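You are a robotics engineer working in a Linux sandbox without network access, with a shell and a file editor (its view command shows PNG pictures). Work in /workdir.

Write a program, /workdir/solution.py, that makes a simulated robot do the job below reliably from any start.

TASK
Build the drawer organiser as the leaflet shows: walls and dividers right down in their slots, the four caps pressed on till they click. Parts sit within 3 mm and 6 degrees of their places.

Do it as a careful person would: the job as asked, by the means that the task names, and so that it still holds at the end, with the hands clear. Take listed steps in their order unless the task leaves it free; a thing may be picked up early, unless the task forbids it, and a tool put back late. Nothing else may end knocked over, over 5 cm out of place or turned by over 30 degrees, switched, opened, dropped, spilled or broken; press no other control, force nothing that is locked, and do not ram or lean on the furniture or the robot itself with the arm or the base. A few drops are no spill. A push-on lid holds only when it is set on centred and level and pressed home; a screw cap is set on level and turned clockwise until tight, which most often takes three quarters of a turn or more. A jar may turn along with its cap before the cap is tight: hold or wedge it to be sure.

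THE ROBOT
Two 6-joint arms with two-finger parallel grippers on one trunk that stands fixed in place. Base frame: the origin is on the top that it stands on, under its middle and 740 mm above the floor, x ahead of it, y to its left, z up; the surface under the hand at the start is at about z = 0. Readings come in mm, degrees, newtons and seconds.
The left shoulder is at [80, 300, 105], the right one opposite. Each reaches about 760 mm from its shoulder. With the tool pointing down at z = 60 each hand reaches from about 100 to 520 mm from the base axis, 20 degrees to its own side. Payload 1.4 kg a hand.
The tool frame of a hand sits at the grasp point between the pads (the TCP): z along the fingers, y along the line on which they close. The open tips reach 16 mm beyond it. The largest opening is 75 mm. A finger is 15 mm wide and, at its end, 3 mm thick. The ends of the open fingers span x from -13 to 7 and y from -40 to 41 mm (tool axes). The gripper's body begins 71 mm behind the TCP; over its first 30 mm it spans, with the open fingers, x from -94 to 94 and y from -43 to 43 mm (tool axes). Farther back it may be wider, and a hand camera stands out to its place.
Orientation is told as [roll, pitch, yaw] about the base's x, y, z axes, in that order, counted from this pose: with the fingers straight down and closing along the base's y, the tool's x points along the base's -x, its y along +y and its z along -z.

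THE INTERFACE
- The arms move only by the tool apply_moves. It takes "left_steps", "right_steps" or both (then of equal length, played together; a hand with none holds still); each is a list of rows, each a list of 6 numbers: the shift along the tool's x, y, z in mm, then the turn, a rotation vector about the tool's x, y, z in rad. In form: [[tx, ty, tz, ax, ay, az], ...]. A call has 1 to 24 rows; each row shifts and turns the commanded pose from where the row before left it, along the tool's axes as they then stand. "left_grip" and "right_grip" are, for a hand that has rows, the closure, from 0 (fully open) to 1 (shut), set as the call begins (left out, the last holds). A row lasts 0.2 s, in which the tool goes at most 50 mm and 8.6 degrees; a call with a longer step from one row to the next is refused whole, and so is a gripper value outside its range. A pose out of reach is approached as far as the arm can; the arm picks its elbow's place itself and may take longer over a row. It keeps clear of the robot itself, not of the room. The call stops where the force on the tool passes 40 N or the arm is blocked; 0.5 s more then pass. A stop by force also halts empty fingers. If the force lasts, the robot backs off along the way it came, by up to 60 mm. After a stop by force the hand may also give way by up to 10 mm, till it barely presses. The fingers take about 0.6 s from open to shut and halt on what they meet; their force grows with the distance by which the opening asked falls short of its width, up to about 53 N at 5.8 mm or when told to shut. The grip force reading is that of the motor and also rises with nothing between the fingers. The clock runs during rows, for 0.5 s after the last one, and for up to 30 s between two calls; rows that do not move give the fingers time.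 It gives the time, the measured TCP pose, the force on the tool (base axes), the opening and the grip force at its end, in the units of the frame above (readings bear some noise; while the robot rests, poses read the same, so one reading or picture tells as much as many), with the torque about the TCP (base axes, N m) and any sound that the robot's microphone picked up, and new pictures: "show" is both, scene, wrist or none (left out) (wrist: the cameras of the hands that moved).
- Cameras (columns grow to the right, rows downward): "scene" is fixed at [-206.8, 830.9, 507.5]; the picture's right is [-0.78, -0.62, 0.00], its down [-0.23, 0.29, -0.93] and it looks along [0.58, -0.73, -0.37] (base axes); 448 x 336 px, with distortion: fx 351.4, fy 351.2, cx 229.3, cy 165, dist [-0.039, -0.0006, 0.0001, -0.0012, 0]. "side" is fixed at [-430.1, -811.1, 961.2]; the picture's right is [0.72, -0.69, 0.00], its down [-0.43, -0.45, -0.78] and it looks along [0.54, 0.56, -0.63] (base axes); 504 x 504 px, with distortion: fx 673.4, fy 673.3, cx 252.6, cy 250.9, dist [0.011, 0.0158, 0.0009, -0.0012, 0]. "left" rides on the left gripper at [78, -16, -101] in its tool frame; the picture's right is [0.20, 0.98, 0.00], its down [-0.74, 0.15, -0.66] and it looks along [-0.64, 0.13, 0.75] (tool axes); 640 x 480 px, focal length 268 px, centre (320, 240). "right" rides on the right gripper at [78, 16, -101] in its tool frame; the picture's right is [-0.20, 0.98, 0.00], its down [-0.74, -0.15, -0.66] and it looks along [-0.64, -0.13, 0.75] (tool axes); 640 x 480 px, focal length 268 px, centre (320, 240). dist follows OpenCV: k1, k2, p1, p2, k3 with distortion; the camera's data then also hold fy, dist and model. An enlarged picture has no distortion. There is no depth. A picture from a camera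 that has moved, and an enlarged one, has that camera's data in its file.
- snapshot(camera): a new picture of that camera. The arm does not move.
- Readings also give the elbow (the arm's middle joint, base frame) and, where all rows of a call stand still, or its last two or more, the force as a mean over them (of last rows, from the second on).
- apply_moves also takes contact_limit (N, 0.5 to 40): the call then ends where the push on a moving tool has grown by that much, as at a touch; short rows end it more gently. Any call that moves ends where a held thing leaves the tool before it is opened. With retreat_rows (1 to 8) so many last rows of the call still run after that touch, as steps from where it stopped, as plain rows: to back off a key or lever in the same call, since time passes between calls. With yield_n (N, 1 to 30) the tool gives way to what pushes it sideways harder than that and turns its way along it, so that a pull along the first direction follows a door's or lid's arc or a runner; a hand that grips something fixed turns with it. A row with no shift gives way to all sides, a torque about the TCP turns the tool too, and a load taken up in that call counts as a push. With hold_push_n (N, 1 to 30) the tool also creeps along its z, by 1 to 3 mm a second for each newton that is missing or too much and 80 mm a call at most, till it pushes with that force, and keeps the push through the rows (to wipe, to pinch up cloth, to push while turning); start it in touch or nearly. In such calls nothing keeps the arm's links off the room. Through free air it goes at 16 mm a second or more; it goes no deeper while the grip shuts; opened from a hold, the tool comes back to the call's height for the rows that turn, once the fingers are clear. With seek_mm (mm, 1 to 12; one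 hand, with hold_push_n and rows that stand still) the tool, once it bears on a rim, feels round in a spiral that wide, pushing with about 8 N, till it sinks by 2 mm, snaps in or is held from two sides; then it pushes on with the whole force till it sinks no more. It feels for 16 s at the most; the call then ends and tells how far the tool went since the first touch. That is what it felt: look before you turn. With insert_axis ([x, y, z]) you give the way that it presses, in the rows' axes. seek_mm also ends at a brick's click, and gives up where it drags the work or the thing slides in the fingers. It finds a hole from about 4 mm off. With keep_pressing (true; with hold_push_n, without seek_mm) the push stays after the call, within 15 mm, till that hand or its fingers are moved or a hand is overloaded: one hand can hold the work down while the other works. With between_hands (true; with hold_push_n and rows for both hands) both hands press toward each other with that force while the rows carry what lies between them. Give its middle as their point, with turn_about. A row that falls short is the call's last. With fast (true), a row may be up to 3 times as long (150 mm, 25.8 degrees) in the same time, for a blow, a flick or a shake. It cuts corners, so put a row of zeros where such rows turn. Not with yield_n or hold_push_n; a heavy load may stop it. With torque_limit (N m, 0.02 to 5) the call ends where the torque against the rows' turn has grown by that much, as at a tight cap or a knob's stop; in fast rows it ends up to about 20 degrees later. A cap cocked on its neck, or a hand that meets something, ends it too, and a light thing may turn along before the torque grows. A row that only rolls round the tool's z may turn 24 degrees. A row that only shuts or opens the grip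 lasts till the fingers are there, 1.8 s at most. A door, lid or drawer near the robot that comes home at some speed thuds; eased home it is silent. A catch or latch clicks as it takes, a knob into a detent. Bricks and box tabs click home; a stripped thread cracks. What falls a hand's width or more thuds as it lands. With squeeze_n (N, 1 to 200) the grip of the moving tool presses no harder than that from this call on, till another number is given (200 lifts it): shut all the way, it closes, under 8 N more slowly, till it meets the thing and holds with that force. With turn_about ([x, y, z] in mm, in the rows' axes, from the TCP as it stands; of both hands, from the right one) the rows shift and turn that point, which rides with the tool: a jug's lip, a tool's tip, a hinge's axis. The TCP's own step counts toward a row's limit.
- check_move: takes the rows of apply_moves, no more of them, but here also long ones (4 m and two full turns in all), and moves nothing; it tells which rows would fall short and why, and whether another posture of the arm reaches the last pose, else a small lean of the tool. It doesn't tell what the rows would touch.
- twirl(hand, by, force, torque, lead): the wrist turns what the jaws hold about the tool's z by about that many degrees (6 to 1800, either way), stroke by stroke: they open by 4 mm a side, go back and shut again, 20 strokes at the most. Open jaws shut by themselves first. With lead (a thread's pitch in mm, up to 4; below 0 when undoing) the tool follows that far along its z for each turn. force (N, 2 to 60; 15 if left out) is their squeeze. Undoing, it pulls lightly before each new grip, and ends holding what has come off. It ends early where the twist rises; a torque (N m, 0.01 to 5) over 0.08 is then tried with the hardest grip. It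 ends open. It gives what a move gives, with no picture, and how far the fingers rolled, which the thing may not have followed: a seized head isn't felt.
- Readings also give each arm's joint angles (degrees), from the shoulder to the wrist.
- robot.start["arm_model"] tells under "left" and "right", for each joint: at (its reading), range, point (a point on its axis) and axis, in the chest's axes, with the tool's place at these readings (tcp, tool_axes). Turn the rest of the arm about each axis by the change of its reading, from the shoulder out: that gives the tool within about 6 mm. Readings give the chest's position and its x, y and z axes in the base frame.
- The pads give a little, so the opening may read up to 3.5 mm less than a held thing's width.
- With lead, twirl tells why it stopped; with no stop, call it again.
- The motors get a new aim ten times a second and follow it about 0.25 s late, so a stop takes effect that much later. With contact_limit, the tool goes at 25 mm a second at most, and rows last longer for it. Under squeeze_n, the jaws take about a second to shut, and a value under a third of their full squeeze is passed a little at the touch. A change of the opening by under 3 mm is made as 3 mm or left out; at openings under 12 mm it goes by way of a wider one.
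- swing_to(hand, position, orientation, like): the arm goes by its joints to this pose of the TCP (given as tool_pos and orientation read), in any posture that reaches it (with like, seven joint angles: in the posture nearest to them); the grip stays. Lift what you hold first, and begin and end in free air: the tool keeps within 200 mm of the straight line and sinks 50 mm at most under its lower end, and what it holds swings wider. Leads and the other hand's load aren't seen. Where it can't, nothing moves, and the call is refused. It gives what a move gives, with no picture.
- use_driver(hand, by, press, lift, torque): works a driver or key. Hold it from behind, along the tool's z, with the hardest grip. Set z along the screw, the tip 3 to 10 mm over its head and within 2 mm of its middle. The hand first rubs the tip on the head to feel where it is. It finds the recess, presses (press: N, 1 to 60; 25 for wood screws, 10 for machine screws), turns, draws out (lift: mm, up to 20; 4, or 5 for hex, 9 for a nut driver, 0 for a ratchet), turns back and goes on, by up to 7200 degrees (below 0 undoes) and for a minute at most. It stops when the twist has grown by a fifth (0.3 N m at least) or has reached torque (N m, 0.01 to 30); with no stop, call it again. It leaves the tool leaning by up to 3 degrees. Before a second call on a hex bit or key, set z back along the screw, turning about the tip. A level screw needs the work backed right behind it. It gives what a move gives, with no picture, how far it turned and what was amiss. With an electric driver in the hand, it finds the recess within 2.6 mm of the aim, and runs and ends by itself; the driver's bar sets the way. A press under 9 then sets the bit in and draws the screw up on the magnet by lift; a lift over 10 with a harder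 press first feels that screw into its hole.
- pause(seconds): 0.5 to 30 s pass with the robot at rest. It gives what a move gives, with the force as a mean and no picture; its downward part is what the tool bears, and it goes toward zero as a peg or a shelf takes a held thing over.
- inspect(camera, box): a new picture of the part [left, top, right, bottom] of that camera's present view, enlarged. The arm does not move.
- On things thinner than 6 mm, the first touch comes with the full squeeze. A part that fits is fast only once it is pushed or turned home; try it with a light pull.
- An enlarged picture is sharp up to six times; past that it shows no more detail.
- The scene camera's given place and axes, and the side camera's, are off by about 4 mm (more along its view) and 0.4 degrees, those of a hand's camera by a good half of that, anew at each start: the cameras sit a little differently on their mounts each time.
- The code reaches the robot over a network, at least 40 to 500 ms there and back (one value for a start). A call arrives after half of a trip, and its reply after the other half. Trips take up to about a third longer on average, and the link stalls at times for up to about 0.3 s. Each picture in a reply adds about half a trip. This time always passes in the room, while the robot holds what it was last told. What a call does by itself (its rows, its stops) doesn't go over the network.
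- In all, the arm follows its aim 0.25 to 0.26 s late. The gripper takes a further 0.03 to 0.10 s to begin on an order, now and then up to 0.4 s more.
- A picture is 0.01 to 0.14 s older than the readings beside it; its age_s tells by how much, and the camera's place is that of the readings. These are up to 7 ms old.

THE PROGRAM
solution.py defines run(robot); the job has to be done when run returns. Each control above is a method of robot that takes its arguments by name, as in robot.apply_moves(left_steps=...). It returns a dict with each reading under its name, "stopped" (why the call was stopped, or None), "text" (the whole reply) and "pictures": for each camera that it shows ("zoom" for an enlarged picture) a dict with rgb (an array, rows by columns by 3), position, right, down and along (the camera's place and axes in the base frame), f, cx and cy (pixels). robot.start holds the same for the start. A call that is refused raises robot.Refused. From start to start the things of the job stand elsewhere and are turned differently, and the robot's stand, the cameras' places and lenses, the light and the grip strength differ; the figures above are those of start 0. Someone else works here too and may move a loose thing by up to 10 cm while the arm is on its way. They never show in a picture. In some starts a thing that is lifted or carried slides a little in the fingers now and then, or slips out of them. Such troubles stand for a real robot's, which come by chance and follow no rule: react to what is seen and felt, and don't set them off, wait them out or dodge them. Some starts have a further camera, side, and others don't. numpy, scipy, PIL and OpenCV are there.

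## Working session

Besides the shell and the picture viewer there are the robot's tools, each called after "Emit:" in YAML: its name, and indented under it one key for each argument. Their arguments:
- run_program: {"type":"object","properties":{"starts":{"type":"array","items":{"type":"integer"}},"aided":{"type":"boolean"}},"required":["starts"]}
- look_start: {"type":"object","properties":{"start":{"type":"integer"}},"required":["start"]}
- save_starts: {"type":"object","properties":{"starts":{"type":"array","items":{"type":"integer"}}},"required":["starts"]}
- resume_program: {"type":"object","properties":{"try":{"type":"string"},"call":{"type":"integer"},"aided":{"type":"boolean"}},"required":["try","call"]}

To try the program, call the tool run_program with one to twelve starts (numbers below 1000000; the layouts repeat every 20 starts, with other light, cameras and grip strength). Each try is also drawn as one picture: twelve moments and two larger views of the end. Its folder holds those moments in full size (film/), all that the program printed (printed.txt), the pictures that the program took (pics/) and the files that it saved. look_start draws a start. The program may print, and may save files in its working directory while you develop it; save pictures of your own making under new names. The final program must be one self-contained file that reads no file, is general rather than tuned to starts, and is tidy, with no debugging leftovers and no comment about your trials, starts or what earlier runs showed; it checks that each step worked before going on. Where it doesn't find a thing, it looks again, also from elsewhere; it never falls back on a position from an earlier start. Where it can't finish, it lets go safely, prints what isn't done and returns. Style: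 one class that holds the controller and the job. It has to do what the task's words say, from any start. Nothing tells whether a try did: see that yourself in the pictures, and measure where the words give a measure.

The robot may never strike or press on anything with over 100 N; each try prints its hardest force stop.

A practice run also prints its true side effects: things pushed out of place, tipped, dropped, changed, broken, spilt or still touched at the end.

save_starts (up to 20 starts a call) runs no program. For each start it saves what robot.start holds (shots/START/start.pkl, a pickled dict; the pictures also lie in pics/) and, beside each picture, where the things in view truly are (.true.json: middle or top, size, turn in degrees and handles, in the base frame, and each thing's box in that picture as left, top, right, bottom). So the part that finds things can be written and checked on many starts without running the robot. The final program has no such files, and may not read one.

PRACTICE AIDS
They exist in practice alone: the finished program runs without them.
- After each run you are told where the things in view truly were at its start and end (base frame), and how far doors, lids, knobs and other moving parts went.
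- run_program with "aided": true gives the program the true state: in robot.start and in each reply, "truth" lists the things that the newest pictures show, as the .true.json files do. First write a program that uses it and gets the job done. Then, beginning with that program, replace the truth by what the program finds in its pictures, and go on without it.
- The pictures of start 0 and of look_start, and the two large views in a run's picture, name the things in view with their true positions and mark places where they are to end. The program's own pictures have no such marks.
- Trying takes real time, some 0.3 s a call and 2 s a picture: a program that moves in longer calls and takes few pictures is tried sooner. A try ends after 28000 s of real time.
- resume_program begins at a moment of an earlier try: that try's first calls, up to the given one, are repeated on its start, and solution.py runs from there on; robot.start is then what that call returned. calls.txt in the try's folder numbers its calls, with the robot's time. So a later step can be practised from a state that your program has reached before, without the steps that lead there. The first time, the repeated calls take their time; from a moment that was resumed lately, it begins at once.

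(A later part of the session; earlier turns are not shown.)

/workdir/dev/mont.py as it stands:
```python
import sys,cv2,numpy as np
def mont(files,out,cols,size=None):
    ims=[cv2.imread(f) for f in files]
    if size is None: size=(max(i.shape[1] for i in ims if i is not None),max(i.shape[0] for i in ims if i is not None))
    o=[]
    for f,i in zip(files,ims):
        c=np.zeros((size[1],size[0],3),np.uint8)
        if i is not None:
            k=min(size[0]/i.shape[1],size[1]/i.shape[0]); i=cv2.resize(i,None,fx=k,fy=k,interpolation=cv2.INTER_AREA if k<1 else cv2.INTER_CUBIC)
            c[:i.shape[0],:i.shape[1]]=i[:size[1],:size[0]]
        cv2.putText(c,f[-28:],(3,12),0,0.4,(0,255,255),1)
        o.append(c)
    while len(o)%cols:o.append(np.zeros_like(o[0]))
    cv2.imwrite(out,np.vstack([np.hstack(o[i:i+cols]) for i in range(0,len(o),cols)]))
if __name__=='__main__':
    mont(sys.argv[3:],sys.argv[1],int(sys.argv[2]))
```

View /workdir/dev/m.png

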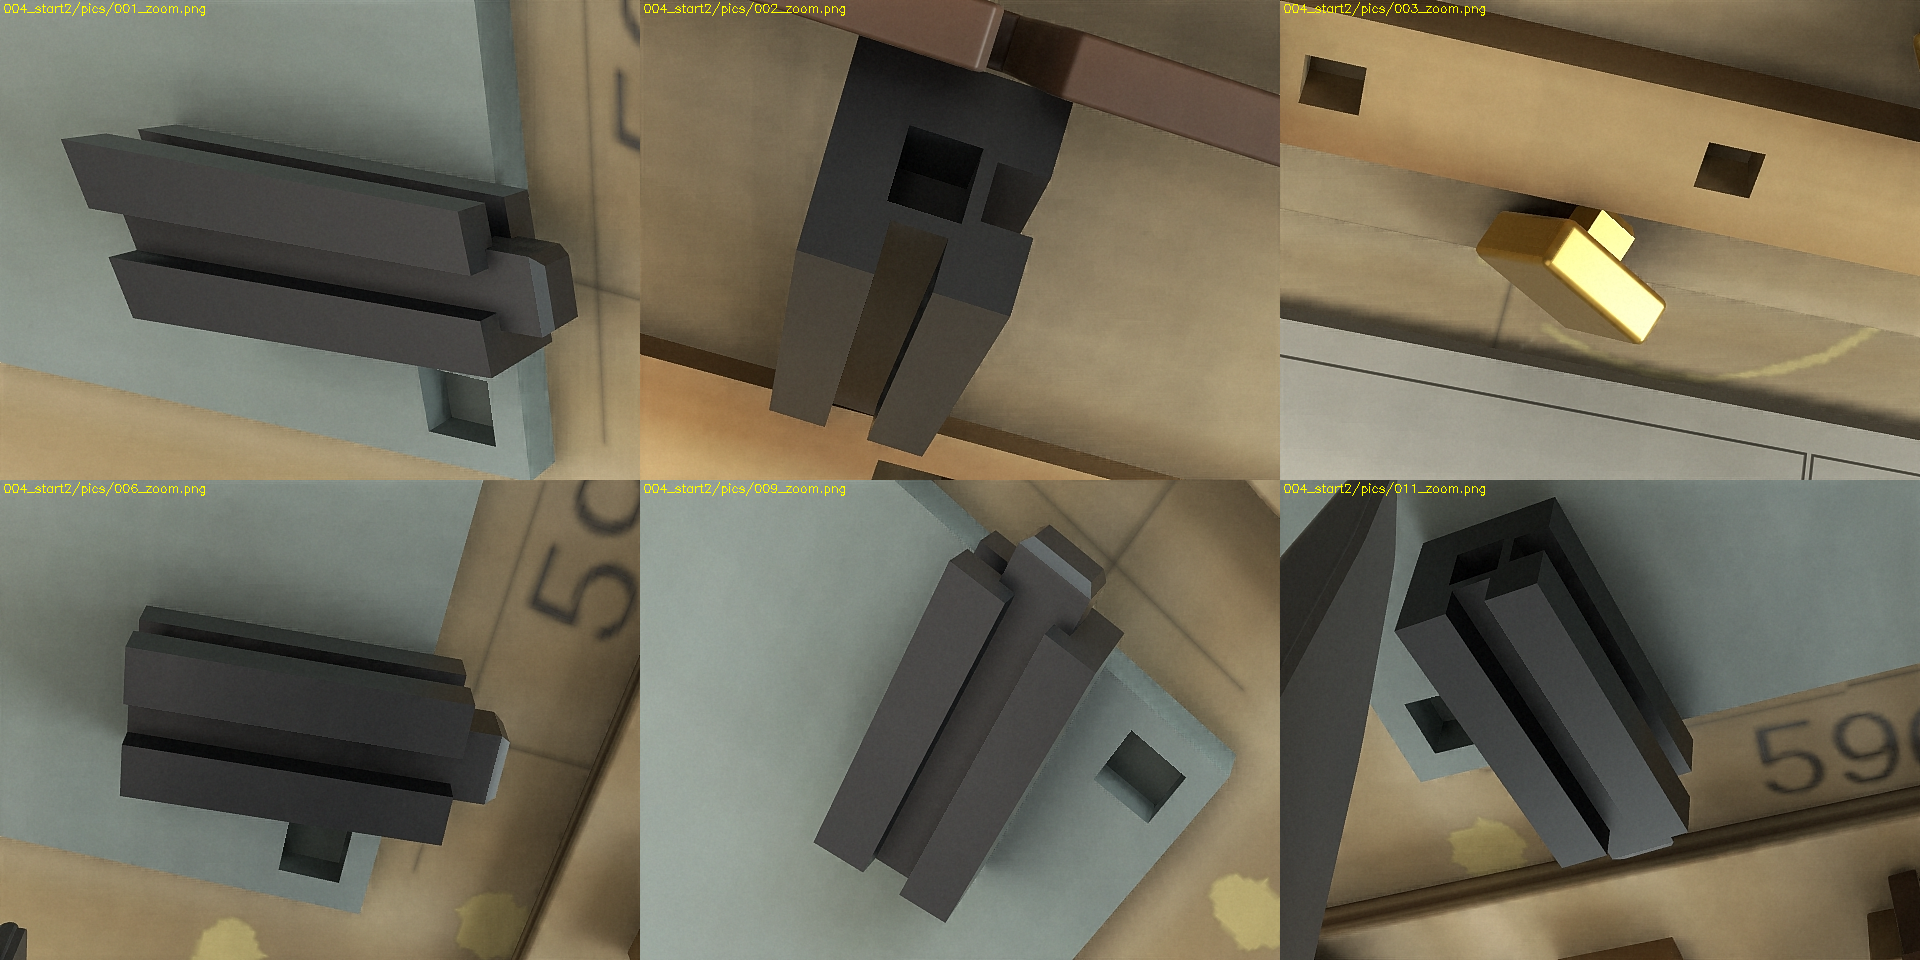

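View /workdir/dev/m2.png

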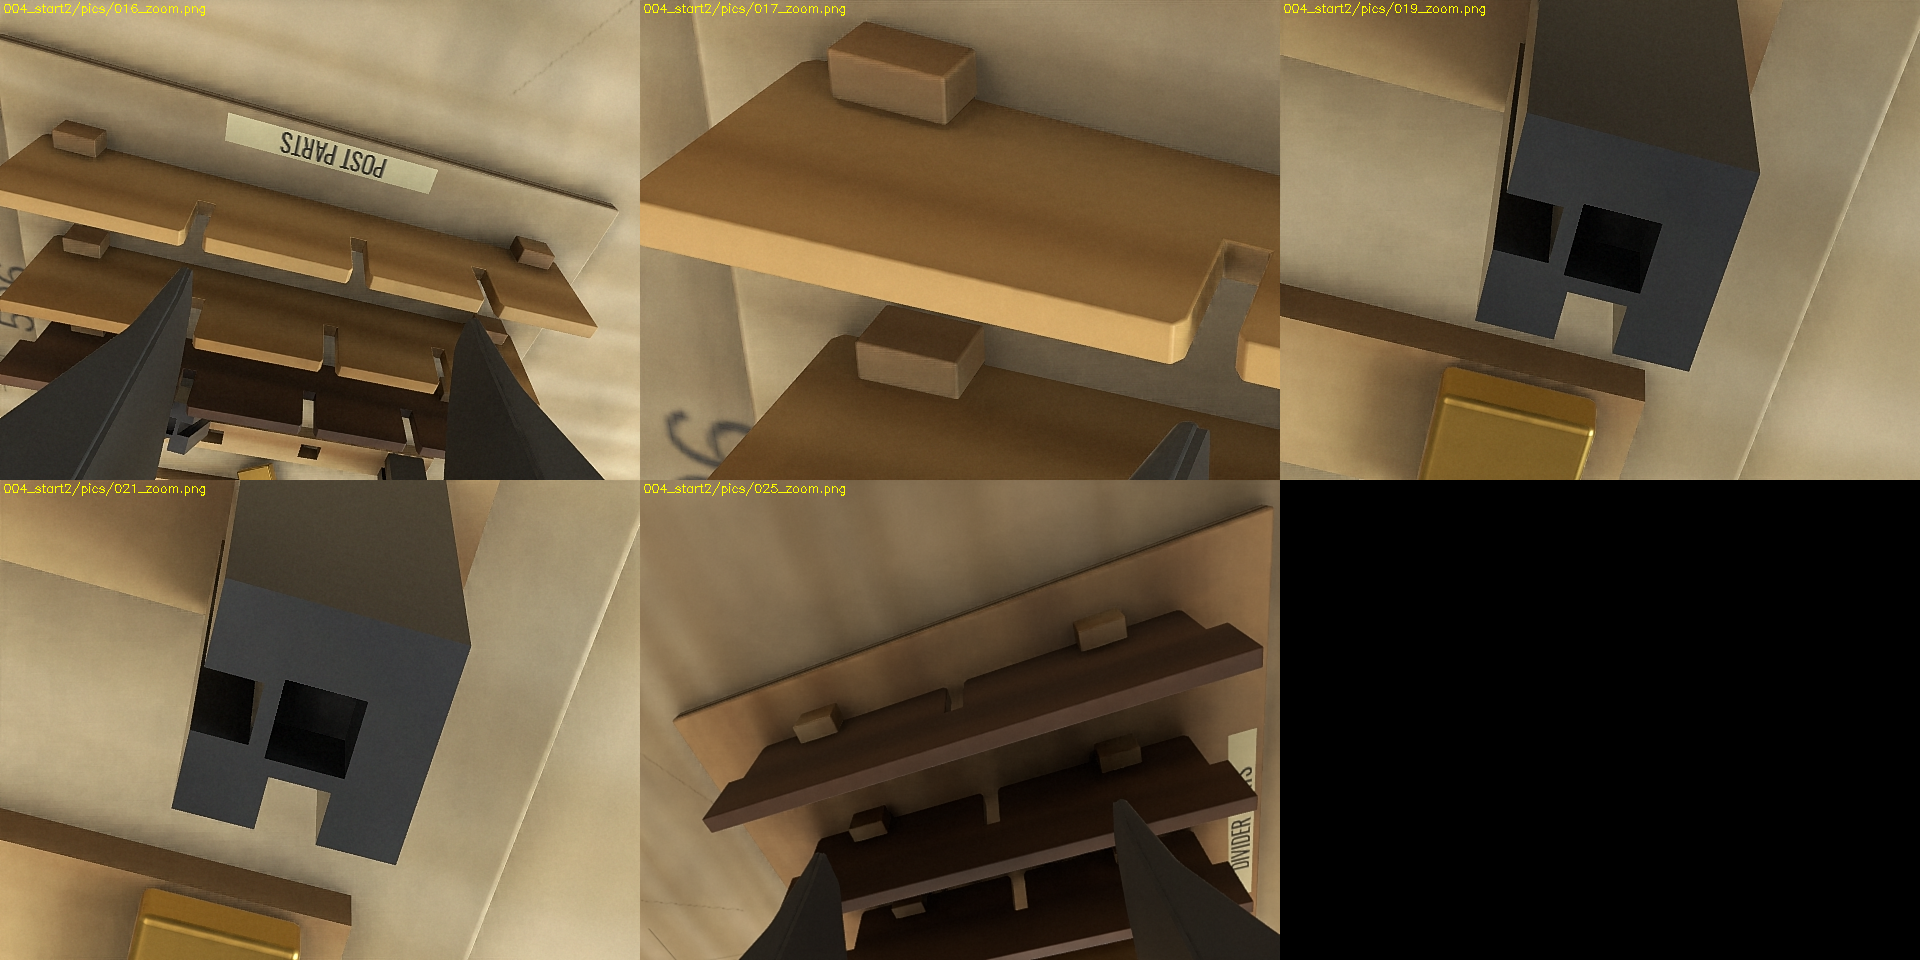

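```bash
cd /workdir; cat > dev/kin.py <<'E'
import numpy as np, pickle, time
from scipy.spatial.transform import Rotation as Rot
DOWN=np.diag([-1.,1,-1])
SIDE={'left':1,'right':-1}
def rot(axis,deg):
    return Rot.from_rotvec(np.radians(deg)*np.eye(3)['xyz'.index(axis)]).as_matrix()
def pose(R=np.eye(3),p=(0,0,0)):
    T=np.eye(4); T[:3,:3]=R; T[:3,3]=p; return T
def inv(T): return pose(T[:3,:3].T,-T[:3,:3].T@T[:3,3])
def ori2R(o): return Rot.from_euler('xyz',o,degrees=True).as_matrix()@DOWN
def R2ori(R): return Rot.from_matrix(R@DOWN).as_euler('xyz',degrees=True)
L1,L2,L3,BEND=264.0,252.3,74.0,13.76
TCP=np.array([44.0,0,166.3])
LO=np.array([-140,-88,2,-88,-88,-118.]);HI=np.array([140,118,175,88,88,118.])
def ik(h,T):
    T=np.asarray(T); R=T[...,:3,:3]; W=T[...,:3,3]-R@TCP-[60,300*SIDE[h],105]
    psi=np.arctan2(W[...,1],W[...,0]); c,s=np.cos(psi)[...,None],np.sin(psi)[...,None]
    M=R@DOWN; m0=c*M[...,0,:]+s*M[...,1,:]; m1=c*M[...,1,:]-s*M[...,0,:]; m2=M[...,2,:]
    a6=np.arcsin(np.clip(-m1[...,2],-1,1)); P=np.arctan2(m0[...,2],m2[...,2]); a7=np.arctan2(m1[...,0],m1[...,1])
    r=np.hypot(W[...,0],W[...,1])-20+L3*np.sin(P); z=W[...,2]+L3*np.cos(P)
    k=(r*r+z*z-L1**2-L2**2)/(2*L1*L2); e=np.arccos(np.clip(k,-1,1))
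    a2=np.arctan2(r,z)-np.arctan2(L2*np.sin(e),L1+L2*np.cos(e))
    q=np.degrees(np.stack([psi,a2,e,P,a6,a7],-1)); q[...,2]+=BEND; q[...,3]+=180-q[...,1]-q[...,2]
    m=np.minimum(q-LO,HI-q).min(-1); m=np.minimum(m,np.where(k<1,np.degrees(e)-15,-99))
    return q,m
def chain(h,q):
    T=pose(rot('z',q[0]),[60,300*SIDE[h],105]); out=[T]
    for axis,a,p in (('y',q[1],(20,0,0)),('y',q[2]-BEND,(0,0,L1)),('y',q[3]+BEND-180,(0,0,L2)),('x',q[4],(0,0,-L3)),('z',q[5],(0,0,0))):
        T=T@pose(rot(axis,a),p); out.append(T)
    out.append(T@pose(DOWN,DOWN@TCP)); return out
def fk(h,q): return chain(h,q)[-1]
def campose(c): return pose(np.array([c['right'],c['down'],c['along']]).T,c['position'])
def toolpose(r,h): return pose(ori2R(r[h+'_orientation']),r[h+'_tool_pos'])
class Ex:
    def __init__(s,robot):
        s.r=robot; s.last=robot.start; s.log=[]; s.pics=[]
        s.cam={h:inv(toolpose(s.last,h))@campose(s.last['pictures'][h]) for h in SIDE if h in s.last['pictures']}
    def T(s,h): return toolpose(s.last,h)
    def call(s,name,**k):
        r=getattr(s.r,name)(**k)
        if 'left_tool_pos' in r: s.last=r
        s.log.append((name,k,{a:b for a,b in r.items() if a!='pictures'}))
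        for c,p in r['pictures'].items(): s.pics.append(dict(cam=k.get('camera',c),pic=p,read={a:b for a,b in s.last.items() if a!='pictures'},n=len(s.log)))
        return r
    def show(s,h,tag=''):
        l=s.last
        print(tag,l['time'],l[h+'_tool_pos'],l[h+'_orientation'],'F',l[h+'_force'],'w',l[h+'_grip_width'],l['stopped'])
    def play(s,h,path,**k):
        rows=[]
        for A,B in zip(path,path[1:]):
            D=inv(A)@B; rows.append([float(x) for x in (*D[:3,3],*Rot.from_matrix(D[:3,:3]).as_rotvec())])
        for i in range(0,len(rows),24):
            r=s.call('apply_moves',**{h+'_steps':rows[i:i+24]},**k)
            if r['stopped']: print('STOP',r['stopped']); break
        return r
    def jpath(s,h,T):
        q0=ik(h,s.T(h))[0]; q1=ik(h,T)[0]; n=1
        while True:
            P=[fk(h,q0+(q1-q0)*i/n) for i in range(n+1)]
            if all(np.linalg.norm((inv(a)@b)[:3,3])<45 and Rot.from_matrix((inv(a)@b)[:3,:3]).magnitude()<0.14 for a,b in zip(P,P[1:])): return P
            n+=1
    def line(s,h,T,step=30,**k):
        A=s.T(h); D=inv(A)@T; rv=Rot.from_matrix(D[:3,:3]).as_rotvec()
        n=int(max(1,np.ceil(np.linalg.norm(D[:3,3])/step),np.ceil(np.linalg.norm(rv)/0.13)))
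        return s.play(h,[A@pose(Rot.from_rotvec(rv*i/n).as_matrix(),D[:3,3]*i/n) for i in range(n+1)],**k)
    def joint(s,h,T,**k): return s.play(h,s.jpath(h,T),**k)
    def save(s): pickle.dump((s.log,s.pics),open('log.pkl','wb'))
E
cat > dev/t.py <<'E'
from kin import *
log=pickle.load(open('/workdir/runs/003_start1/log.pkl','rb'))
for n,k,r in log[::25]:
    for h in SIDE:
        q,m=ik(h,toolpose(r,h)); print(h,q.round(1),r[h+'_joint angles'],m.round(1),np.abs(fk(h,q)-toolpose(r,h)).max())
np.set_printoptions(precision=4,suppress=True)
for h in SIDE:
  A=[]
  for s in range(20):
    st=pickle.load(open(f'/workdir/shots/{s}/start.pkl','rb')); A.append(inv(toolpose(st,h))@campose(st['pictures'][h]))
  print(np.mean(A,0)[:3],np.std(A,0).max())
# reach with tilt
for z in (20,60,115,150):
  for tilt in (0,10,20,30,45):
    rs=np.arange(50,800,5); T=np.array([pose(ori2R([0,-tilt,0]),[60+r,300,z]) for r in rs]); ok=ik('left',T)[1]>3
    print(z,tilt,(rs[ok].min(),rs[ok].max()) if ok.any() else None,end=' | ')
  print()
E
cd dev; python3 t.py | sed 's/np.int64//g'
```

```text
left [-0.5 25.6 76.2 79.1 -0.4  0.4] [0.5, 25.5, 0.0, 76.2, 79.1, 89.6, 0.4] 8.9 5.684341886080802e-14
right [ 0.4 26.5 73.4 81.8  0.4 -0.3] [0.4, 26.6, 0.0, 73.3, 81.9, 89.6, 0.3] 6.2 8.526512829121202e-14
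left [-31.3  25.2  68.4  87.2  -1.   31.3] [31.3, 25.2, 0.0, 68.5, 87.2, 89.0, 31.3] 0.8 1.4210854715202004e-14
right [ 0.4 26.5 73.4 81.9  0.4 -0.3] [0.4, 26.6, 0.0, 73.3, 81.9, 89.6, 0.3] 6.1 5.684341886080802e-14
left [-32.   24.5  70.2  85.3  -0.9  32. ] [32.0, 24.6, 0.0, 70.1, 85.4, 89.1, 32.0] 2.7 8.526512829121202e-14
right [ 0.4 26.6 73.3 81.9  0.4 -0.3] [0.4, 26.6, 0.0, 73.3, 81.9, 89.6, 0.3] 6.1 5.684341886080802e-14
[[   0.2029   -0.7385   -0.643    78.117 ]
 [   0.9792    0.1529    0.1333  -16.1509]
 [  -0.0001   -0.6566    0.7542 -100.2023]] 0.49270801191856384
[[  -0.2029   -0.7387   -0.6428   78.2247]
 [   0.9792   -0.1531   -0.1331   16.2539]
 [  -0.0001   -0.6565    0.7543 -101.2034]] 0.2782570169161772
20 0 ((50), (460)) | 20 10 ((50), (500)) | 20 20 ((50), (545)) | 20 30 ((60), (590)) | 20 45 ((135), (655)) | 
60 0 ((50), (435)) | 60 10 ((50), (485)) | 60 20 ((50), (530)) | 60 30 ((50), (575)) | 60 45 ((115), (640)) | 
115 0 ((70), (380)) | 115 10 ((60), (455)) | 115 20 ((55), (500)) | 115 30 ((50), (550)) | 115 45 ((90), (620)) | 
150 0 ((135), (315)) | 150 10 ((95), (415)) | 150 20 ((80), (480)) | 150 30 ((65), (530)) | 150 45 ((90), (605)) | 
```

```bash
cd /workdir; cat dev/kin.py - > solution.py <<'E'
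def run(robot):
    e=Ex(robot); rng=np.random.default_rng(1); t0=time.time()
    pl=[t for t in robot.start['truth'] if t['name']=='organiser bottom'][0]
    P=pose(rot('z',pl['yaw']),pl['centre'])
    corners=np.array([P@[x,y,6,1] for x in(-135,135) for y in(-100,100)])
    body=np.array([[x,y,z,1] for x in(-94,94) for y in(-60,60) for z in(-71,-140)]+[[0,40,16,1],[0,-40,16,1]])
    for h in SIDE:
        home=e.T(h); home[2,3]=135
        e.line(h,home)
        qs=[]
        while len(qs)<26:
            q=rng.uniform([-80,-30,20,0,-50,-110],[80,80,140,85,50,110]); T=fk(h,q)
            B=(T@body.T).T
            if T[2,3]>260 or B[:,2].min()<105 or B[:,0].max()>520 or B[:,0].min()<130 or T[2,2]>-0.7 or T[1,3]*SIDE[h]<-110: continue
            C=(inv(T@e.cam[h])@corners.T).T; u=C[:,:2]/C[:,2:3]*268+[320,240]
            ok=(C[:,2]>0)&(u[:,0]>10)&(u[:,0]<630)&(u[:,1]>10)&(u[:,1]<np.where(abs(u[:,0]-320)>150,260,200))
            if ok.sum()>=3: qs.append(q)
        cur=ik(h,e.T(h))[0]
        while qs:
            i=np.argmin([np.abs((q-cur)*[2,1,1,1,1,.4]).sum() for q in qs]); cur=qs.pop(i)
            P_=e.jpath(h,fk(h,cur))
            if min((T@body.T)[2].min() for T in P_)<90: print('skip'); continue
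            e.play(h,P_); e.call('apply_moves',**{h+'_steps':[[0]*6]},show='wrist')
        e.joint(h,pose(ori2R([0,-10,0]),[330,330*SIDE[h],150]))
    print(time.time()-t0)
    e.save()
E
```

```text
(no output)
```

Emit:
run_program:
  starts: [3,7,13]
  aided: true

```text
start 3: the program ran to its end; ended at 161 s after 109 calls; force stops 0; side effects: none; picture: runs/005_start3/film.png
truly, at the start (base frame, mm): organiser bottom middle [360.0, -50.0, 6.0], turned -90.0 degrees; corner post middle [398.0, 350.0, 41.0], turned -93.0 degrees; corner post middle [524.0, 85.0, 32.0], turned -73.0 degrees; corner post middle [392.0, 226.0, 41.0], turned -93.0 degrees; corner post middle [389.0, 164.0, 41.0], turned -93.0 degrees; long organiser wall middle [237.0, 265.0, 37.0], turned -93.0 degrees; short organiser wall middle [322.0, -244.0, 37.0], turned -7.0 degrees; long organiser wall middle [283.0, 263.0, 37.0], turned -93.0 degrees; short organiser wall middle [316.0, -292.0, 37.0], turned -7.0 degrees; long divider middle [329.0, 260.0, 37.0], turned -93.0 degrees; cross divider middle [310.0, -339.0, 37.0], turned -7.0 degrees; cross divider middle [304.0, -387.0, 37.0], turned -7.0 degrees; cross divider middle [298.0, -435.0, 37.0], turned -7.0 degrees; post cap middle [463.0, 347.0, 19.0], turned -93.0 degrees; post cap middle [434.0, 277.0, 18.0], turned -80.0 degrees; post cap middle [481.0, 227.0, 17.0], turned 2.0 degrees
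truly, at the end (base frame, mm): organiser bottom middle [360.0, -50.0, 6.0], turned -90.0 degrees; corner post middle [398.0, 350.0, 41.0], turned -93.0 degrees; corner post middle [524.0, 85.0, 32.0], turned -73.0 degrees; corner post middle [392.0, 226.0, 41.0], turned -93.0 degrees; corner post middle [389.0, 164.0, 41.0], turned -93.0 degrees; long organiser wall middle [237.0, 265.0, 37.0], turned -93.0 degrees; short organiser wall middle [322.0, -244.0, 37.0], turned -7.0 degrees; long organiser wall middle [283.0, 263.0, 37.0], turned -93.0 degrees; short organiser wall middle [316.0, -292.0, 37.0], turned -7.0 degrees; long divider middle [329.0, 260.0, 37.0], turned -93.0 degrees; cross divider middle [310.0, -339.0, 37.0], turned -7.0 degrees; cross divider middle [304.0, -387.0, 37.0], turned -7.0 degrees; cross divider middle [298.0, -435.0, 37.0], turned -7.0 degrees; post cap middle [463.0, 347.0, 19.0], turned -93.0 degrees; post cap middle [434.0, 277.0, 18.0], turned -80.0 degrees; post cap middle [481.0, 227.0, 17.0], turned 2.0 degrees
113.44519281387329

start 7: the program ran to its end; ended at 163 s after 108 calls; force stops 0; side effects: none; picture: runs/005_start7/film.png
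truly, at the start (base frame, mm): organiser bottom middle [440.0, 56.0, 6.0], turned 89.0 degrees; corner post middle [405.0, 448.0, 41.0], turned -90.0 degrees; corner post middle [405.0, 386.0, 41.0], turned -90.0 degrees; corner post middle [405.0, 324.0, 41.0], turned -90.0 degrees; corner post middle [405.0, 262.0, 41.0], turned -90.0 degrees; long organiser wall middle [248.0, 355.0, 37.0], turned -90.0 degrees; short organiser wall middle [333.0, -158.0, 37.0], turned 12.0 degrees; long organiser wall middle [294.0, 355.0, 37.0], turned -90.0 degrees; short organiser wall middle [343.0, -205.0, 37.0], turned 12.0 degrees; long divider middle [340.0, 355.0, 37.0], turned -90.0 degrees; cross divider middle [352.0, -252.0, 37.0], turned 12.0 degrees; cross divider middle [362.0, -299.0, 37.0], turned 12.0 degrees; cross divider middle [372.0, -346.0, 37.0], turned 12.0 degrees; post cap middle [451.0, 465.0, 18.0], turned 60.0 degrees; post cap middle [500.0, 370.0, 18.0], turned -62.0 degrees; post cap middle [470.0, 324.0, 19.0], turned -90.0 degrees
truly, at the end (base frame, mm): organiser bottom middle [440.0, 56.0, 6.0], turned 89.0 degrees; corner post middle [405.0, 448.0, 41.0], turned -90.0 degrees; corner post middle [405.0, 386.0, 41.0], turned -90.0 degrees; corner post middle [405.0, 324.0, 41.0], turned -90.0 degrees; corner post middle [405.0, 262.0, 41.0], turned -90.0 degrees; long organiser wall middle [248.0, 355.0, 37.0], turned -90.0 degrees; short organiser wall middle [333.0, -158.0, 37.0], turned 12.0 degrees; long organiser wall middle [294.0, 355.0, 37.0], turned -90.0 degrees; short organiser wall middle [343.0, -205.0, 37.0], turned 12.0 degrees; long divider middle [340.0, 355.0, 37.0], turned -90.0 degrees; cross divider middle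 [352.0, -252.0, 37.0], turned 12.0 degrees; cross divider middle [362.0, -299.0, 37.0], turned 12.0 degrees; cross divider middle [372.0, -346.0, 37.0], turned 12.0 degrees; post cap middle [451.0, 465.0, 18.0], turned 60.0 degrees; post cap middle [500.0, 370.0, 18.0], turned -62.0 degrees; post cap middle [470.0, 324.0, 19.0], turned -90.0 degrees
113.78810286521912

start 13: the program ran to its end; ended at 177 s after 108 calls; force stops 0; side effects: none; picture: runs/005_start13/film.png
truly, at the start (base frame, mm): organiser bottom middle [400.0, 18.0, 6.0], turned 10.0 degrees; corner post middle [361.0, 406.0, 41.0], turned -95.0 degrees; corner post middle [355.0, 344.0, 41.0], turned -95.0 degrees; corner post middle [350.0, 282.0, 41.0], turned -95.0 degrees; corner post middle [368.0, 231.0, 41.0], turned -120.0 degrees; long organiser wall middle [196.0, 327.0, 37.0], turned -95.0 degrees; short organiser wall middle [293.0, -213.0, 37.0], turned 0.0 degrees; long organiser wall middle [242.0, 323.0, 37.0], turned -95.0 degrees; short organiser wall middle [294.0, -261.0, 37.0], turned 0.0 degrees; long divider middle [288.0, 319.0, 37.0], turned -95.0 degrees; cross divider middle [294.0, -309.0, 37.0], turned 0.0 degrees; cross divider middle [294.0, -357.0, 37.0], turned 0.0 degrees; cross divider middle [294.0, -405.0, 37.0], turned 0.0 degrees; post cap middle [401.0, 404.0, 18.0], turned 66.0 degrees; post cap middle [420.0, 338.0, 19.0], turned -95.0 degrees; post cap middle [414.0, 277.0, 19.0], turned -95.0 degrees
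truly, at the end (base frame, mm): organiser bottom middle [400.0, 18.0, 6.0], turned 10.0 degrees; corner post middle [361.0, 406.0, 41.0], turned -95.0 degrees; corner post middle [355.0, 344.0, 41.0], turned -95.0 degrees; corner post middle [350.0, 282.0, 41.0], turned -95.0 degrees; corner post middle [368.0, 231.0, 41.0], turned -120.0 degrees; long organiser wall middle [196.0, 327.0, 37.0], turned -95.0 degrees; short organiser wall middle [293.0, -213.0, 37.0], turned 0.0 degrees; long organiser wall middle [242.0, 323.0, 37.0], turned -95.0 degrees; short organiser wall middle [294.0, -261.0, 37.0], turned 0.0 degrees; long divider middle [288.0, 319.0, 37.0], turned -95.0 degrees; cross divider middle [294.0, -309.0, 37.0], turned 0.0 degrees; cross divider middle [294.0, -357.0, 37.0], turned 0.0 degrees; cross divider middle [294.0, -405.0, 37.0], turned 0.0 degrees; post cap middle [401.0, 404.0, 18.0], turned 66.0 degrees; post cap middle [420.0, 338.0, 19.0], turned -95.0 degrees; post cap middle [414.0, 277.0, 19.0], turned -95.0 degrees
118.32384276390076
```

```bash
cd /workdir; ls -d runs/*; for d in $(ls -d runs/* | tail -3); do cat $d/printed.txt | tr '\n' ' '; done; d=$(ls -d runs/* | tail -1); z=($d/pics/*left.png); y=($d/pics/*right.png); python3 dev/mont.py dev/m.png 3 ${z[3]} ${z[9]} ${z[15]} ${y[3]} ${y[9]} ${y[15]}
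```

```text
runs/002_start1
runs/003_start1
runs/004_start2
runs/005_start13
runs/005_start3
runs/005_start7
118.32384276390076 113.44519281387329 113.78810286521912 
```

View /workdir/dev/m.png

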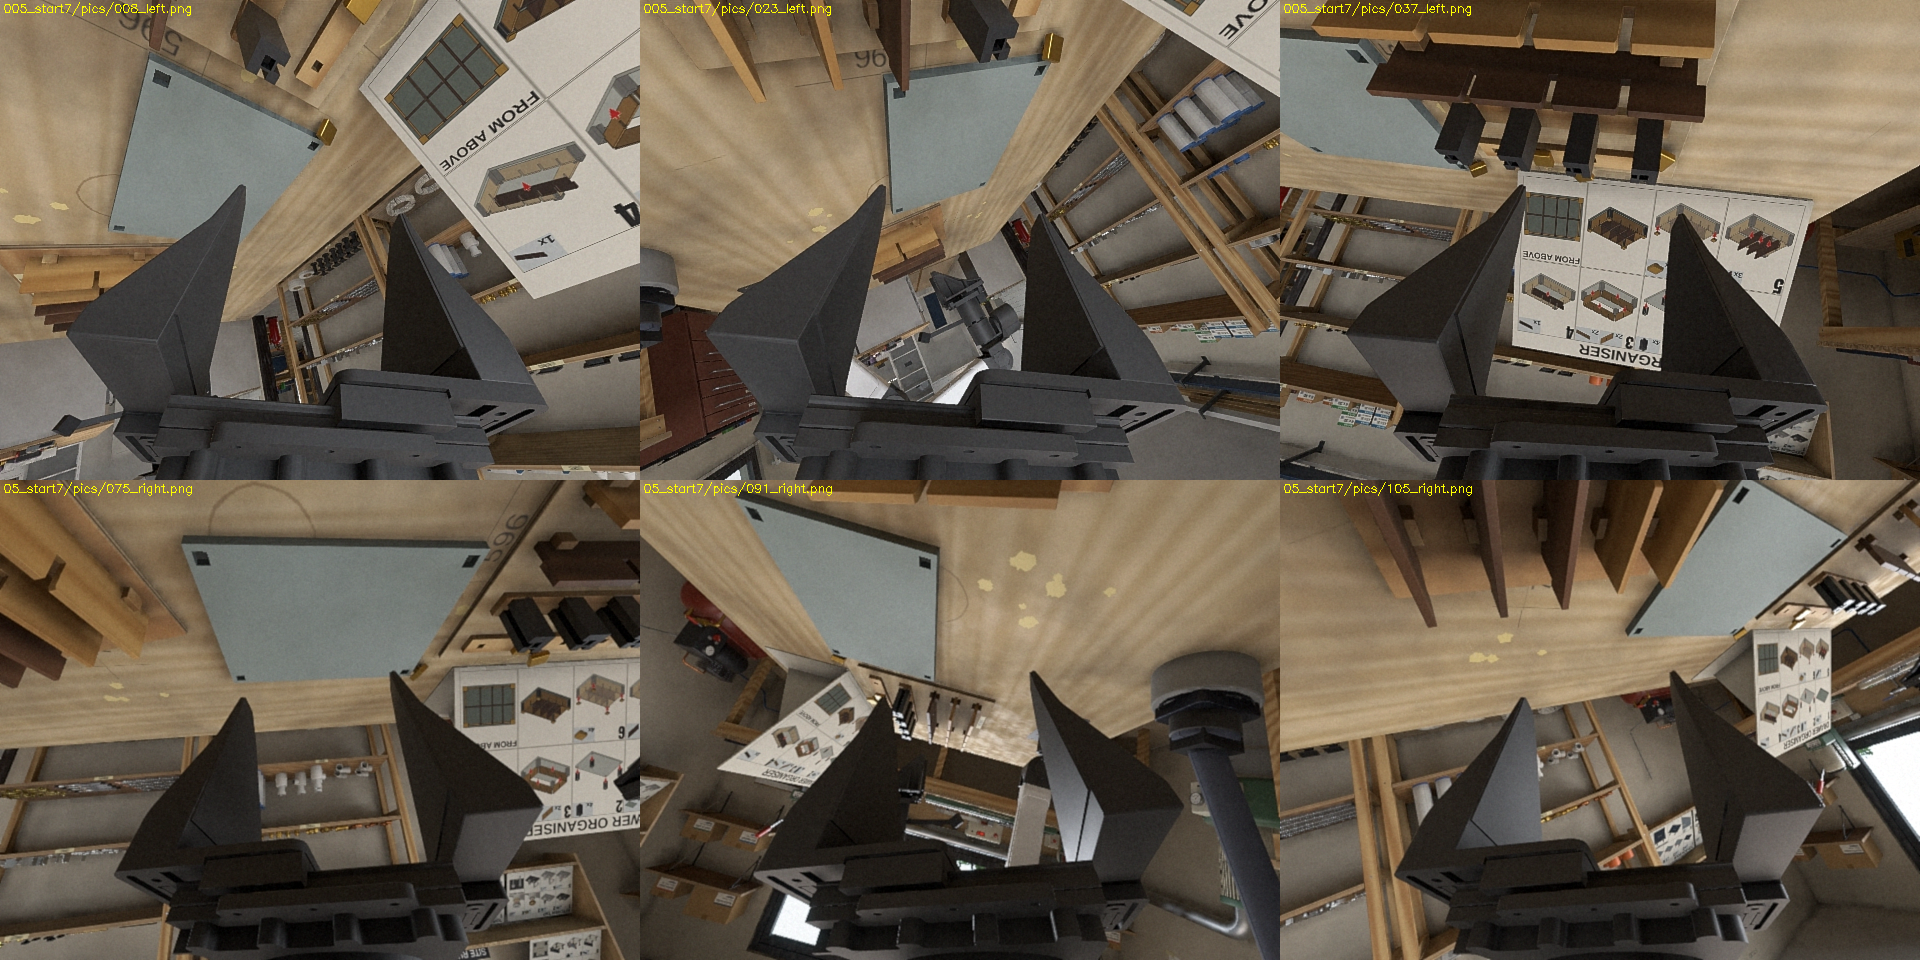

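```bash
cd /workdir
cat > dev/vis.py <<'E'
import cv2, numpy as np
from kin import *
cv2.setNumThreads(1)
def move(T,P): return P@T[:3,:3].T+T[:3,3]
def twist(x,c):
    R=Rot.from_rotvec(x[3:]).as_matrix(); return pose(R,c+x[:3]-R@c)
def ring(pts): return [(pts[i-1],pts[i]) for i in range(len(pts))]
def square(hx,hy,z,c=(0,0)): return [(c[0]+a*hx,c[1]+b*hy,z) for a,b in((1,1),(-1,1),(-1,-1),(1,-1))]
def loft(*loops): return [e for l in loops for e in ring(l)]+[e for a,b in zip(loops,loops[1:]) for e in zip(a,b)]
class Shape:
    def __init__(s,edges,boxes,step):
        P=[];D=[]
        for a,b in np.array(edges,float):
            L=np.linalg.norm(b-a)
            if L<2.5: continue
            n=max(2,int(round(L/step))); t=(np.arange(n)+.75)/(n+.5)
            P.append(a+t[:,None]*(b-a)); D.append(np.tile((b-a)/L,(n,1)))
        s.pts=np.vstack(P); s.dirs=np.vstack(D); s.boxes=np.array(boxes,float); s.edges=np.array(edges,float)
def plate_shape(hole=6.3):
    e=loft(square(135,100,0),square(135,100,12))
    for c in square(123,88,0): e+=ring(square(hole,hole,12,c))*2
    return Shape(e,[[(-135,-100,0),(135,100,12)]],4)
def post_shape(g=3.4,sock=4.3):
    o=[(-12,-12),(12,-12),(12,-g),(6,-g),(6,g),(12,g),(12,12),(g,12),(g,6),(-g,6),(-g,12),(-12,12)]
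    e=loft([(x,y,0) for x,y in o],[(x,y,55) for x,y in o])+ring(square(sock,sock,55))+loft(square(6,6,0),square(6,6,-7),square(4.5,4.5,-9))
    b=[[(-12,-12,0),(12,-g,55)],[(-12,-12,0),(-g,12,55)],[(g,g,0),(12,12,55)],[(-6,-6,-7),(6,6,55)],[(-4.5,-4.5,-9),(4.5,4.5,0)]]
    return Shape(e,b,2.5)
def cap_shape():
    e=loft(square(12,12,0),square(12,12,9))+loft(square(4,4,0),square(4,4,-8))
    return Shape(e,[[(-12,-12,0),(12,12,9)],[(-4,-4,-8),(4,4,1)]],2)
def hidden(eye,P,T,boxes):
    Ti=inv(T); o=move(Ti,eye); d=move(Ti,P)-o; d=1/np.where(np.abs(d)<1e-9,1e-9,d)[:,None]
    a=(boxes[:,0]+.1-o)*d; b=(boxes[:,1]-.1-o)*d
    t0=np.minimum(a,b).max(2); t1=np.maximum(a,b).min(2)
    return ((t0<t1)&(t0<1)&(t1>0)).any(1)
GRIP={'left':[(241,180),(195,228),(105,290),(75,325),(110,400),(110,480),(545,480),(545,385),(515,330),(400,208),(380,225),(375,360),(320,360),(310,385),(220,380),(252,195)]}
GRIP['right']=[(640-x,y) for x,y in GRIP['left']]
class View:
    def __init__(s,pic,T,hand=None):
        s.rgb=pic['rgb']; s.f=pic['f']; s.c=np.array([pic['cx'],pic['cy']])-.5; s.T=T; s.h,s.w=s.rgb.shape[:2]
        s.img=cv2.GaussianBlur(s.rgb.astype(np.float32),(0,0),0.8)
        s.mask=np.ones((s.h,s.w),np.uint8); s.mask[:2]=s.mask[-2:]=s.mask[:,:2]=s.mask[:,-2:]=0
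        if hand: cv2.fillPoly(s.mask,[np.int32((np.array(GRIP[hand])-[320,240])*s.f/268+s.c)],0)
        s._d=None
    def project(s,P):
        C=(P-s.T[:3,3])@s.T[:3,:3]; z=np.maximum(C[...,2:],1); return C[...,:2]/z*s.f+s.c,z[...,0]
    def rays(s,uv):
        d=np.concatenate([(np.asarray(uv,float)-s.c)/s.f,np.ones_like(np.asarray(uv,float)[...,:1])],-1); return d@s.T[:3,:3].T
    def onplane(s,uv,z):
        d=s.rays(uv); return s.T[:3,3]+d*(z-s.T[2,3])/d[...,2:]
    def inside(s,uv):
        i=np.rint(np.clip(uv,0,[s.w-1,s.h-1])).astype(int); return s.mask[i[...,1],i[...,0]]>0
    def dist(s):
        if s._d is None:
            gx=cv2.Sobel(s.img,cv2.CV_32F,1,0)/8; gy=cv2.Sobel(s.img,cv2.CV_32F,0,1)/8
            a,b,c=[cv2.GaussianBlur((u*v).sum(2),(0,0),.7) for u,v in((gx,gx),(gx,gy),(gy,gy))]
            ang=.5*np.arctan2(2*b,a-c); mag=np.sqrt(np.hypot(2*b,a-c))
            ex=cv2.Canny(np.int16(mag*np.cos(ang)*100),np.int16(mag*np.sin(ang)*100),1,1,L2gradient=True)>0
            rel=mag/(s.img.mean(2)+30); thr=max(.02,3*np.median(rel))
            ex&=rel>thr; s.edge=ex; k=ang/np.pi*8
            s._d=np.stack([cv2.distanceTransform(np.uint8(~(ex&(np.abs((k-i+4)%8-4)<1))),cv2.DIST_L2,3) for i in range(8)])
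        return s._d
    def samples(s,parts,others=()):
        P=np.vstack([move(T,sh.pts) for sh,T in parts]); D=np.vstack([sh.dirs@T[:3,:3].T for sh,T in parts])
        uv,z=s.project(P); ok=s.inside(uv)&(z>20); P,D=P[ok],D[ok]
        for sh,T in list(parts)+list(others):
            ok=~hidden(s.T[:3,3],P,T,sh.boxes); P,D=P[ok],D[ok]
        return P,D
    def linear(s,P,D,c):
        uv,z=s.project(P); t=s.project(P+D*.1)[0]-uv; t/=np.linalg.norm(t,axis=1)[:,None]+1e-9; n=np.c_[-t[:,1],t[:,0]]
        x=(uv-s.c)/s.f; R=s.T[:3,:3]
        A=(R.T[None,:2]-x[:,:,None]*R[:,2])*(s.f/z)[:,None,None]
        J=np.concatenate([A,np.cross((P-c)[:,None],A)],2)
        return uv,n,J
    def match(s,uv,n,reach):
        k=np.arange(-reach-2,reach+3); t=np.c_[n[:,1],-n[:,0]]
        g=(uv[:,None,None]+k[None,:,None,None]*n[:,None,None]+np.array([-2,-1,0,1,2])[None,None,:,None]*t[:,None,None]).astype(np.float32)
        v=cv2.remap(s.img,g[...,0].reshape(len(uv),-1),g[...,1].reshape(len(uv),-1),cv2.INTER_LINEAR,borderMode=cv2.BORDER_REPLICATE).reshape(len(uv),len(k),5,3)
        p=v.mean(2); d=(p[:,2:]-p[:,:-2])/2; m=np.linalg.norm(d,axis=2)
        side=np.linalg.norm(v[:,1:-1,4]-v[:,1:-1,0],axis=2)/4
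        a,b,c=m[:,:-2],m[:,1:-1],m[:,2:]
        off=k[2:-2]+np.clip((a-c)/(2*np.minimum(a-2*b+c,-1e-6)),-.5,.5)
        rel=np.maximum(b-1.5*side[:,1:-1],0)/(p[:,2:-2].mean(2)+30)
        w=np.where((b>a)&(b>=c),rel**2/(rel**2+.02**2),0)
        return off,w,d[:,1:-1].sum(2)
def search(view,parts,others,c,L,rng,n=3000,rounds=4):
    P,D=view.samples(parts,others)
    if len(P)<10: return np.eye(4),0
    i=rng.permutation(len(P))[:250]; uv,nn,J=view.linear(P[i],D[i],c); k=np.rint(np.arctan2(nn[:,1],nn[:,0])/np.pi*8).astype(int)%8
    dist=view.dist(); J=J@L; spread=np.sqrt((J**2).sum(2).mean()); X=np.zeros((1,L.shape[1])); sc=1
    for r in range(rounds):
        X=np.vstack([X,np.repeat(X,n//len(X),0)+rng.normal(size=(n//len(X)*len(X),L.shape[1]))*sc])
        u=np.rint(uv+(X@J.reshape(-1,J.shape[2]).T).reshape(len(X),-1,2)).astype(int)
        d=dist[k,np.clip(u[...,1],0,view.h-1),np.clip(u[...,0],0,view.w-1)]
        s=(1/(1+(d/max(1.5,spread*sc*.35))**2)).mean(1)-.004*(X**2).sum(1)
        b=np.argsort(-s)[:20]; X=X[b]; sc*=.45
    return twist(L@X[0],c),s[b[0]]
def refine(views,parts,others,c,L,reaches=(6,4,3,2,2,2)):
    M=np.eye(4); x=np.zeros(L.shape[1]); S=[v.samples(parts,others) for v in views]
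    for reach in reaches:
        H=np.eye(len(x)); g=-x.copy(); good=tot=0; res=[]
        for v,(P,D) in zip(views,S):
            if len(P)<3: continue
            uv,n,J=v.linear(move(M,P),D@M[:3,:3].T,move(M,c)); off,w,sg=v.match(uv,n,reach)
            w=w/(1+(off/(reach*.35))**2); j=w.argmax(1); a=np.arange(len(j)); r=off[a,j]; w=w[a,j]
            A=np.einsum('ni,nij->nj',n,J)@L; good+=(w*(np.abs(r)<1)).sum(); tot+=len(w); res.append((r,w,sg[a,j]))
            w=w/(1+(r/(reach*.35))**2)
            H+=A.T@(A*w[:,None]); g+=A.T@(w*r)
        x=x+np.linalg.solve(H,g); M=twist(L@x,c)
    return M,good/max(tot,1),tot,H,res
def draw(v,parts,others=(),k=1,img=None,col=(0,255,0)):
    if img is None: img=cv2.resize(np.uint8(255*(v.rgb[...,::-1]/255.)**.7),None,fx=k,fy=k,interpolation=cv2.INTER_CUBIC)
    P,D=v.samples(parts,others)
    for u in v.project(P)[0]: cv2.circle(img,tuple(np.int32(((u+.5)*k-.5)*8)),6,col,-1,cv2.LINE_AA,3)
    return img
E
cat > dev/cal1.py <<'E'
from vis import *
import sys
PL=plate_shape(); rng=np.random.default_rng(0); out={}
for s in (3,7,13):
    log,pics=pickle.load(open(f'/workdir/runs/005_start{s}/log.pkl','rb'))
    tr=[t for t in log[0][2].get('truth',pics[0]['read']['truth']) if t['name']=='organiser bottom'][0]
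    Tp=pose(rot('z',tr['yaw']),[*tr['centre'][:2],0]); rec=[]; ims=[]
    for p in pics:
        h=p['cam']; T0=campose(p['pic']); v=View(p['pic'],T0,h); c=T0[:3,3]
        L=np.diag([5,5,5,.05,.05,.05]); best=None
        for k in range(4):
            v.T=T0; M,sc=search(v,[(PL,Tp)],[],c,L,rng); v.T=inv(M)@v.T
            for it in range(2):
                M,q,n,H,res=refine([v],[(PL,Tp)],[],v.T[:3,3],L*3); v.T=inv(M)@v.T
            if best is None or q*n>best[0]*best[1]: best=(q,n,v.T,H)
        q,n,v.T,H=best; E=v.T@inv(T0); sd=np.sqrt(np.diag(np.linalg.inv(H)))*np.diag(L)*3
        rec.append(dict(h=h,T0=T0,T=v.T,q=q,n=n,read=p['read'],sd=sd))
        if s==7: print(h[0],f'{q:.2f}',n,(v.T[:3,3]-T0[:3,3]).round(1),np.degrees(Rot.from_matrix(E[:3,:3]).as_rotvec()).round(1),sd[:3].max().round(1))
        ims.append(cv2.resize(draw(v,[(PL,Tp)]),(320,240),interpolation=cv2.INTER_AREA))
    out[s]=rec
pickle.dump(out,open('cal1.pkl','wb'))
E
cd dev; time python3 cal1.py
```

```text
l 0.77 317 [ 2.6 -6.6 -2.4] [0.5 1.5 2.1] 1.0
l 0.86 377 [-6.1 -4.9 -5.4] [0.4 1.6 1.9] 0.9
l 0.75 403 [-0.3 -6.5 -4.3] [-0.2  1.5  1.7] 1.2
l 0.85 390 [-2.6 -6.2 -1.9] [0.5 1.8 2. ] 0.9
l 0.85 319 [ 0.3 -7.7 -1.2] [-0.1  2.   1.5] 1.0
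l 0.72 411 [-3.6 -5.7 -4.6] [-0.1  2.   1.7] 0.6
l 0.79 439 [-2.6 -7.5 -5.1] [-0.4  1.6  1.8] 0.7
l 0.82 448 [-2.8 -7.7 -4.1] [-0.3  1.7  1.8] 1.0
l 0.79 449 [-4.6 -6.8 -7.3] [-0.6  1.8  1.7] 1.0
l 0.85 407 [-6.6 -5.  -4.8] [0.4 1.7 2. ] 0.8
l 0.69 459 [-4.6 -7.7 -0.9] [-0.1  2.2  1.4] 0.5
l 0.73 459 [-3.6 -9.  -2.6] [-0.8  2.   1.5] 1.1
l 0.70 458 [  1.5 -10.4  -4.2] [-2.   1.3  1.6] 1.4
l 0.41 287 [ 4.8 -7.1 -2.4] [-2.   1.   1.7] 2.6
l 0.60 296 [ 4.2 -6.9 -3.1] [-2.   1.   1.9] 1.9
l 0.67 314 [ 4.6 -8.  -2.8] [-2.   1.2  1.7] 1.9
l 0.87 439 [ 5.3 -6.  -1.6] [-0.3  1.7  1.8] 0.9
l 0.89 251 [ 8.5 -1.3 -2.2] [-0.5  1.7  1.8] 2.5
l 0.88 391 [ 1.2 -5.2 -6.2] [-0.5  0.9  1.8] 1.2
l 0.87 434 [ -2.8  -0.9 -10. ] [0.1 0.8 1.8] 1.2
l 0.79 456 [ 2.6 -6.  -2. ] [0.1 1.7 1.6] 0.6
l 0.86 215 [ 8.1  1.8 -5.3] [0.1 0.2 1.8] 2.0
l 0.91 342 [ 5.5 -2.8 -6. ] [0.5 0.  2. ] 1.1
l 0.89 318 [ 8.9  0.3 -5.8] [0.6 0.3 1.9] 1.1
l 0.91 357 [ 9.6 -0.6 -7.2] [0.8 0.4 1.9] 1.0
l 0.67 388 [-1.2 -9.3 -4.1] [-1.8  1.8  1.6] 1.1
r 0.83 412 [ 9.  -9.3 -2.6] [-2.8  1.1  3.7] 1.3
r 0.84 380 [  9.7 -10.7  -2.3] [-3.1  0.8  3.7] 0.9
r 0.86 371 [  5.4 -12.8  -5.9] [-4.3  1.5  3.6] 1.1
r 0.82 222 [  2.8 -12.6 -12.4] [-5.5  2.   3. ] 1.8
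r 0.86 298 [ 6.1 -9.5  2.8] [-4.7  3.3  3. ] 1.6
r 0.88 356 [13.3  2.2 -2.4] [-4.7  1.6  3.2] 1.5
r 0.86 221 [ 9.9  2.4 -3.3] [-3.   0.3  3.7] 2.2
r 0.84 210 [10.6  1.7 -3.4] [-2.9 -0.1  3.5] 1.8
r 0.73 459 [ 7.9 -0.3 -4.3] [-2.9  0.   3.2] 0.9
r 0.75 415 [ 5.6  2.8 -1.4] [-3.4  1.   2.9] 1.3
r 0.67 363 [ 7.4  1.3 -2.1] [-0.9 -0.   3. ] 1.4
r 0.67 459 [ 7.3  2.9 -4.4] [-0.6  0.5  2.8] 0.9
r 0.69 459 [ 4.   0.  -5.8] [-1.   1.3  3. ] 1.3
r 0.51 419 [ 6.1  0.8 -5.5] [0.4 0.7 3.3] 1.5
r 0.71 438 [ 3.2 -3.1 -3. ] [-0.6  0.9  3. ] 1.0
r 0.74 453 [ 1.2 -3.1 -0.9] [-1.5  1.5  3.1] 1.4
r 0.78 322 [ 2.2 -2.2  2.3] [-0.4  1.7  3.3] 2.2
r 0.85 271 [-1.  -3.4 -5. ] [-0.7  1.1  3.6] 2.0
r 0.68 323 [-1.3  0.7 -3.8] [ 0.4 -0.3  3.1] 1.9
r 0.82 397 [ 3.7 -4.9 -5. ] [-1.6  0.3  2.9] 1.3
r 0.86 412 [ 4.  -5.3 -5.2] [-1.3  0.1  3.1] 1.1
r 0.76 276 [ 6.4 -9.1 -4.8] [-3.   0.6  2.9] 0.7
r 0.82 420 [ 7.9 -7.3 -4.6] [-1.9  0.1  3. ] 0.8
r 0.82 409 [  4.7 -10.3  -3.9] [-3.8  1.5  3.2] 0.8
r 0.83 370 [ 9.   2.4 -3. ] [-2.   1.2  3.7] 1.1
r 0.83 373 [ 1.4 -0.9 -0.9] [0.5 0.5 3.4] 1.6
real	0m46.271s
user	1m29.105s
sys	0m2.105s
```

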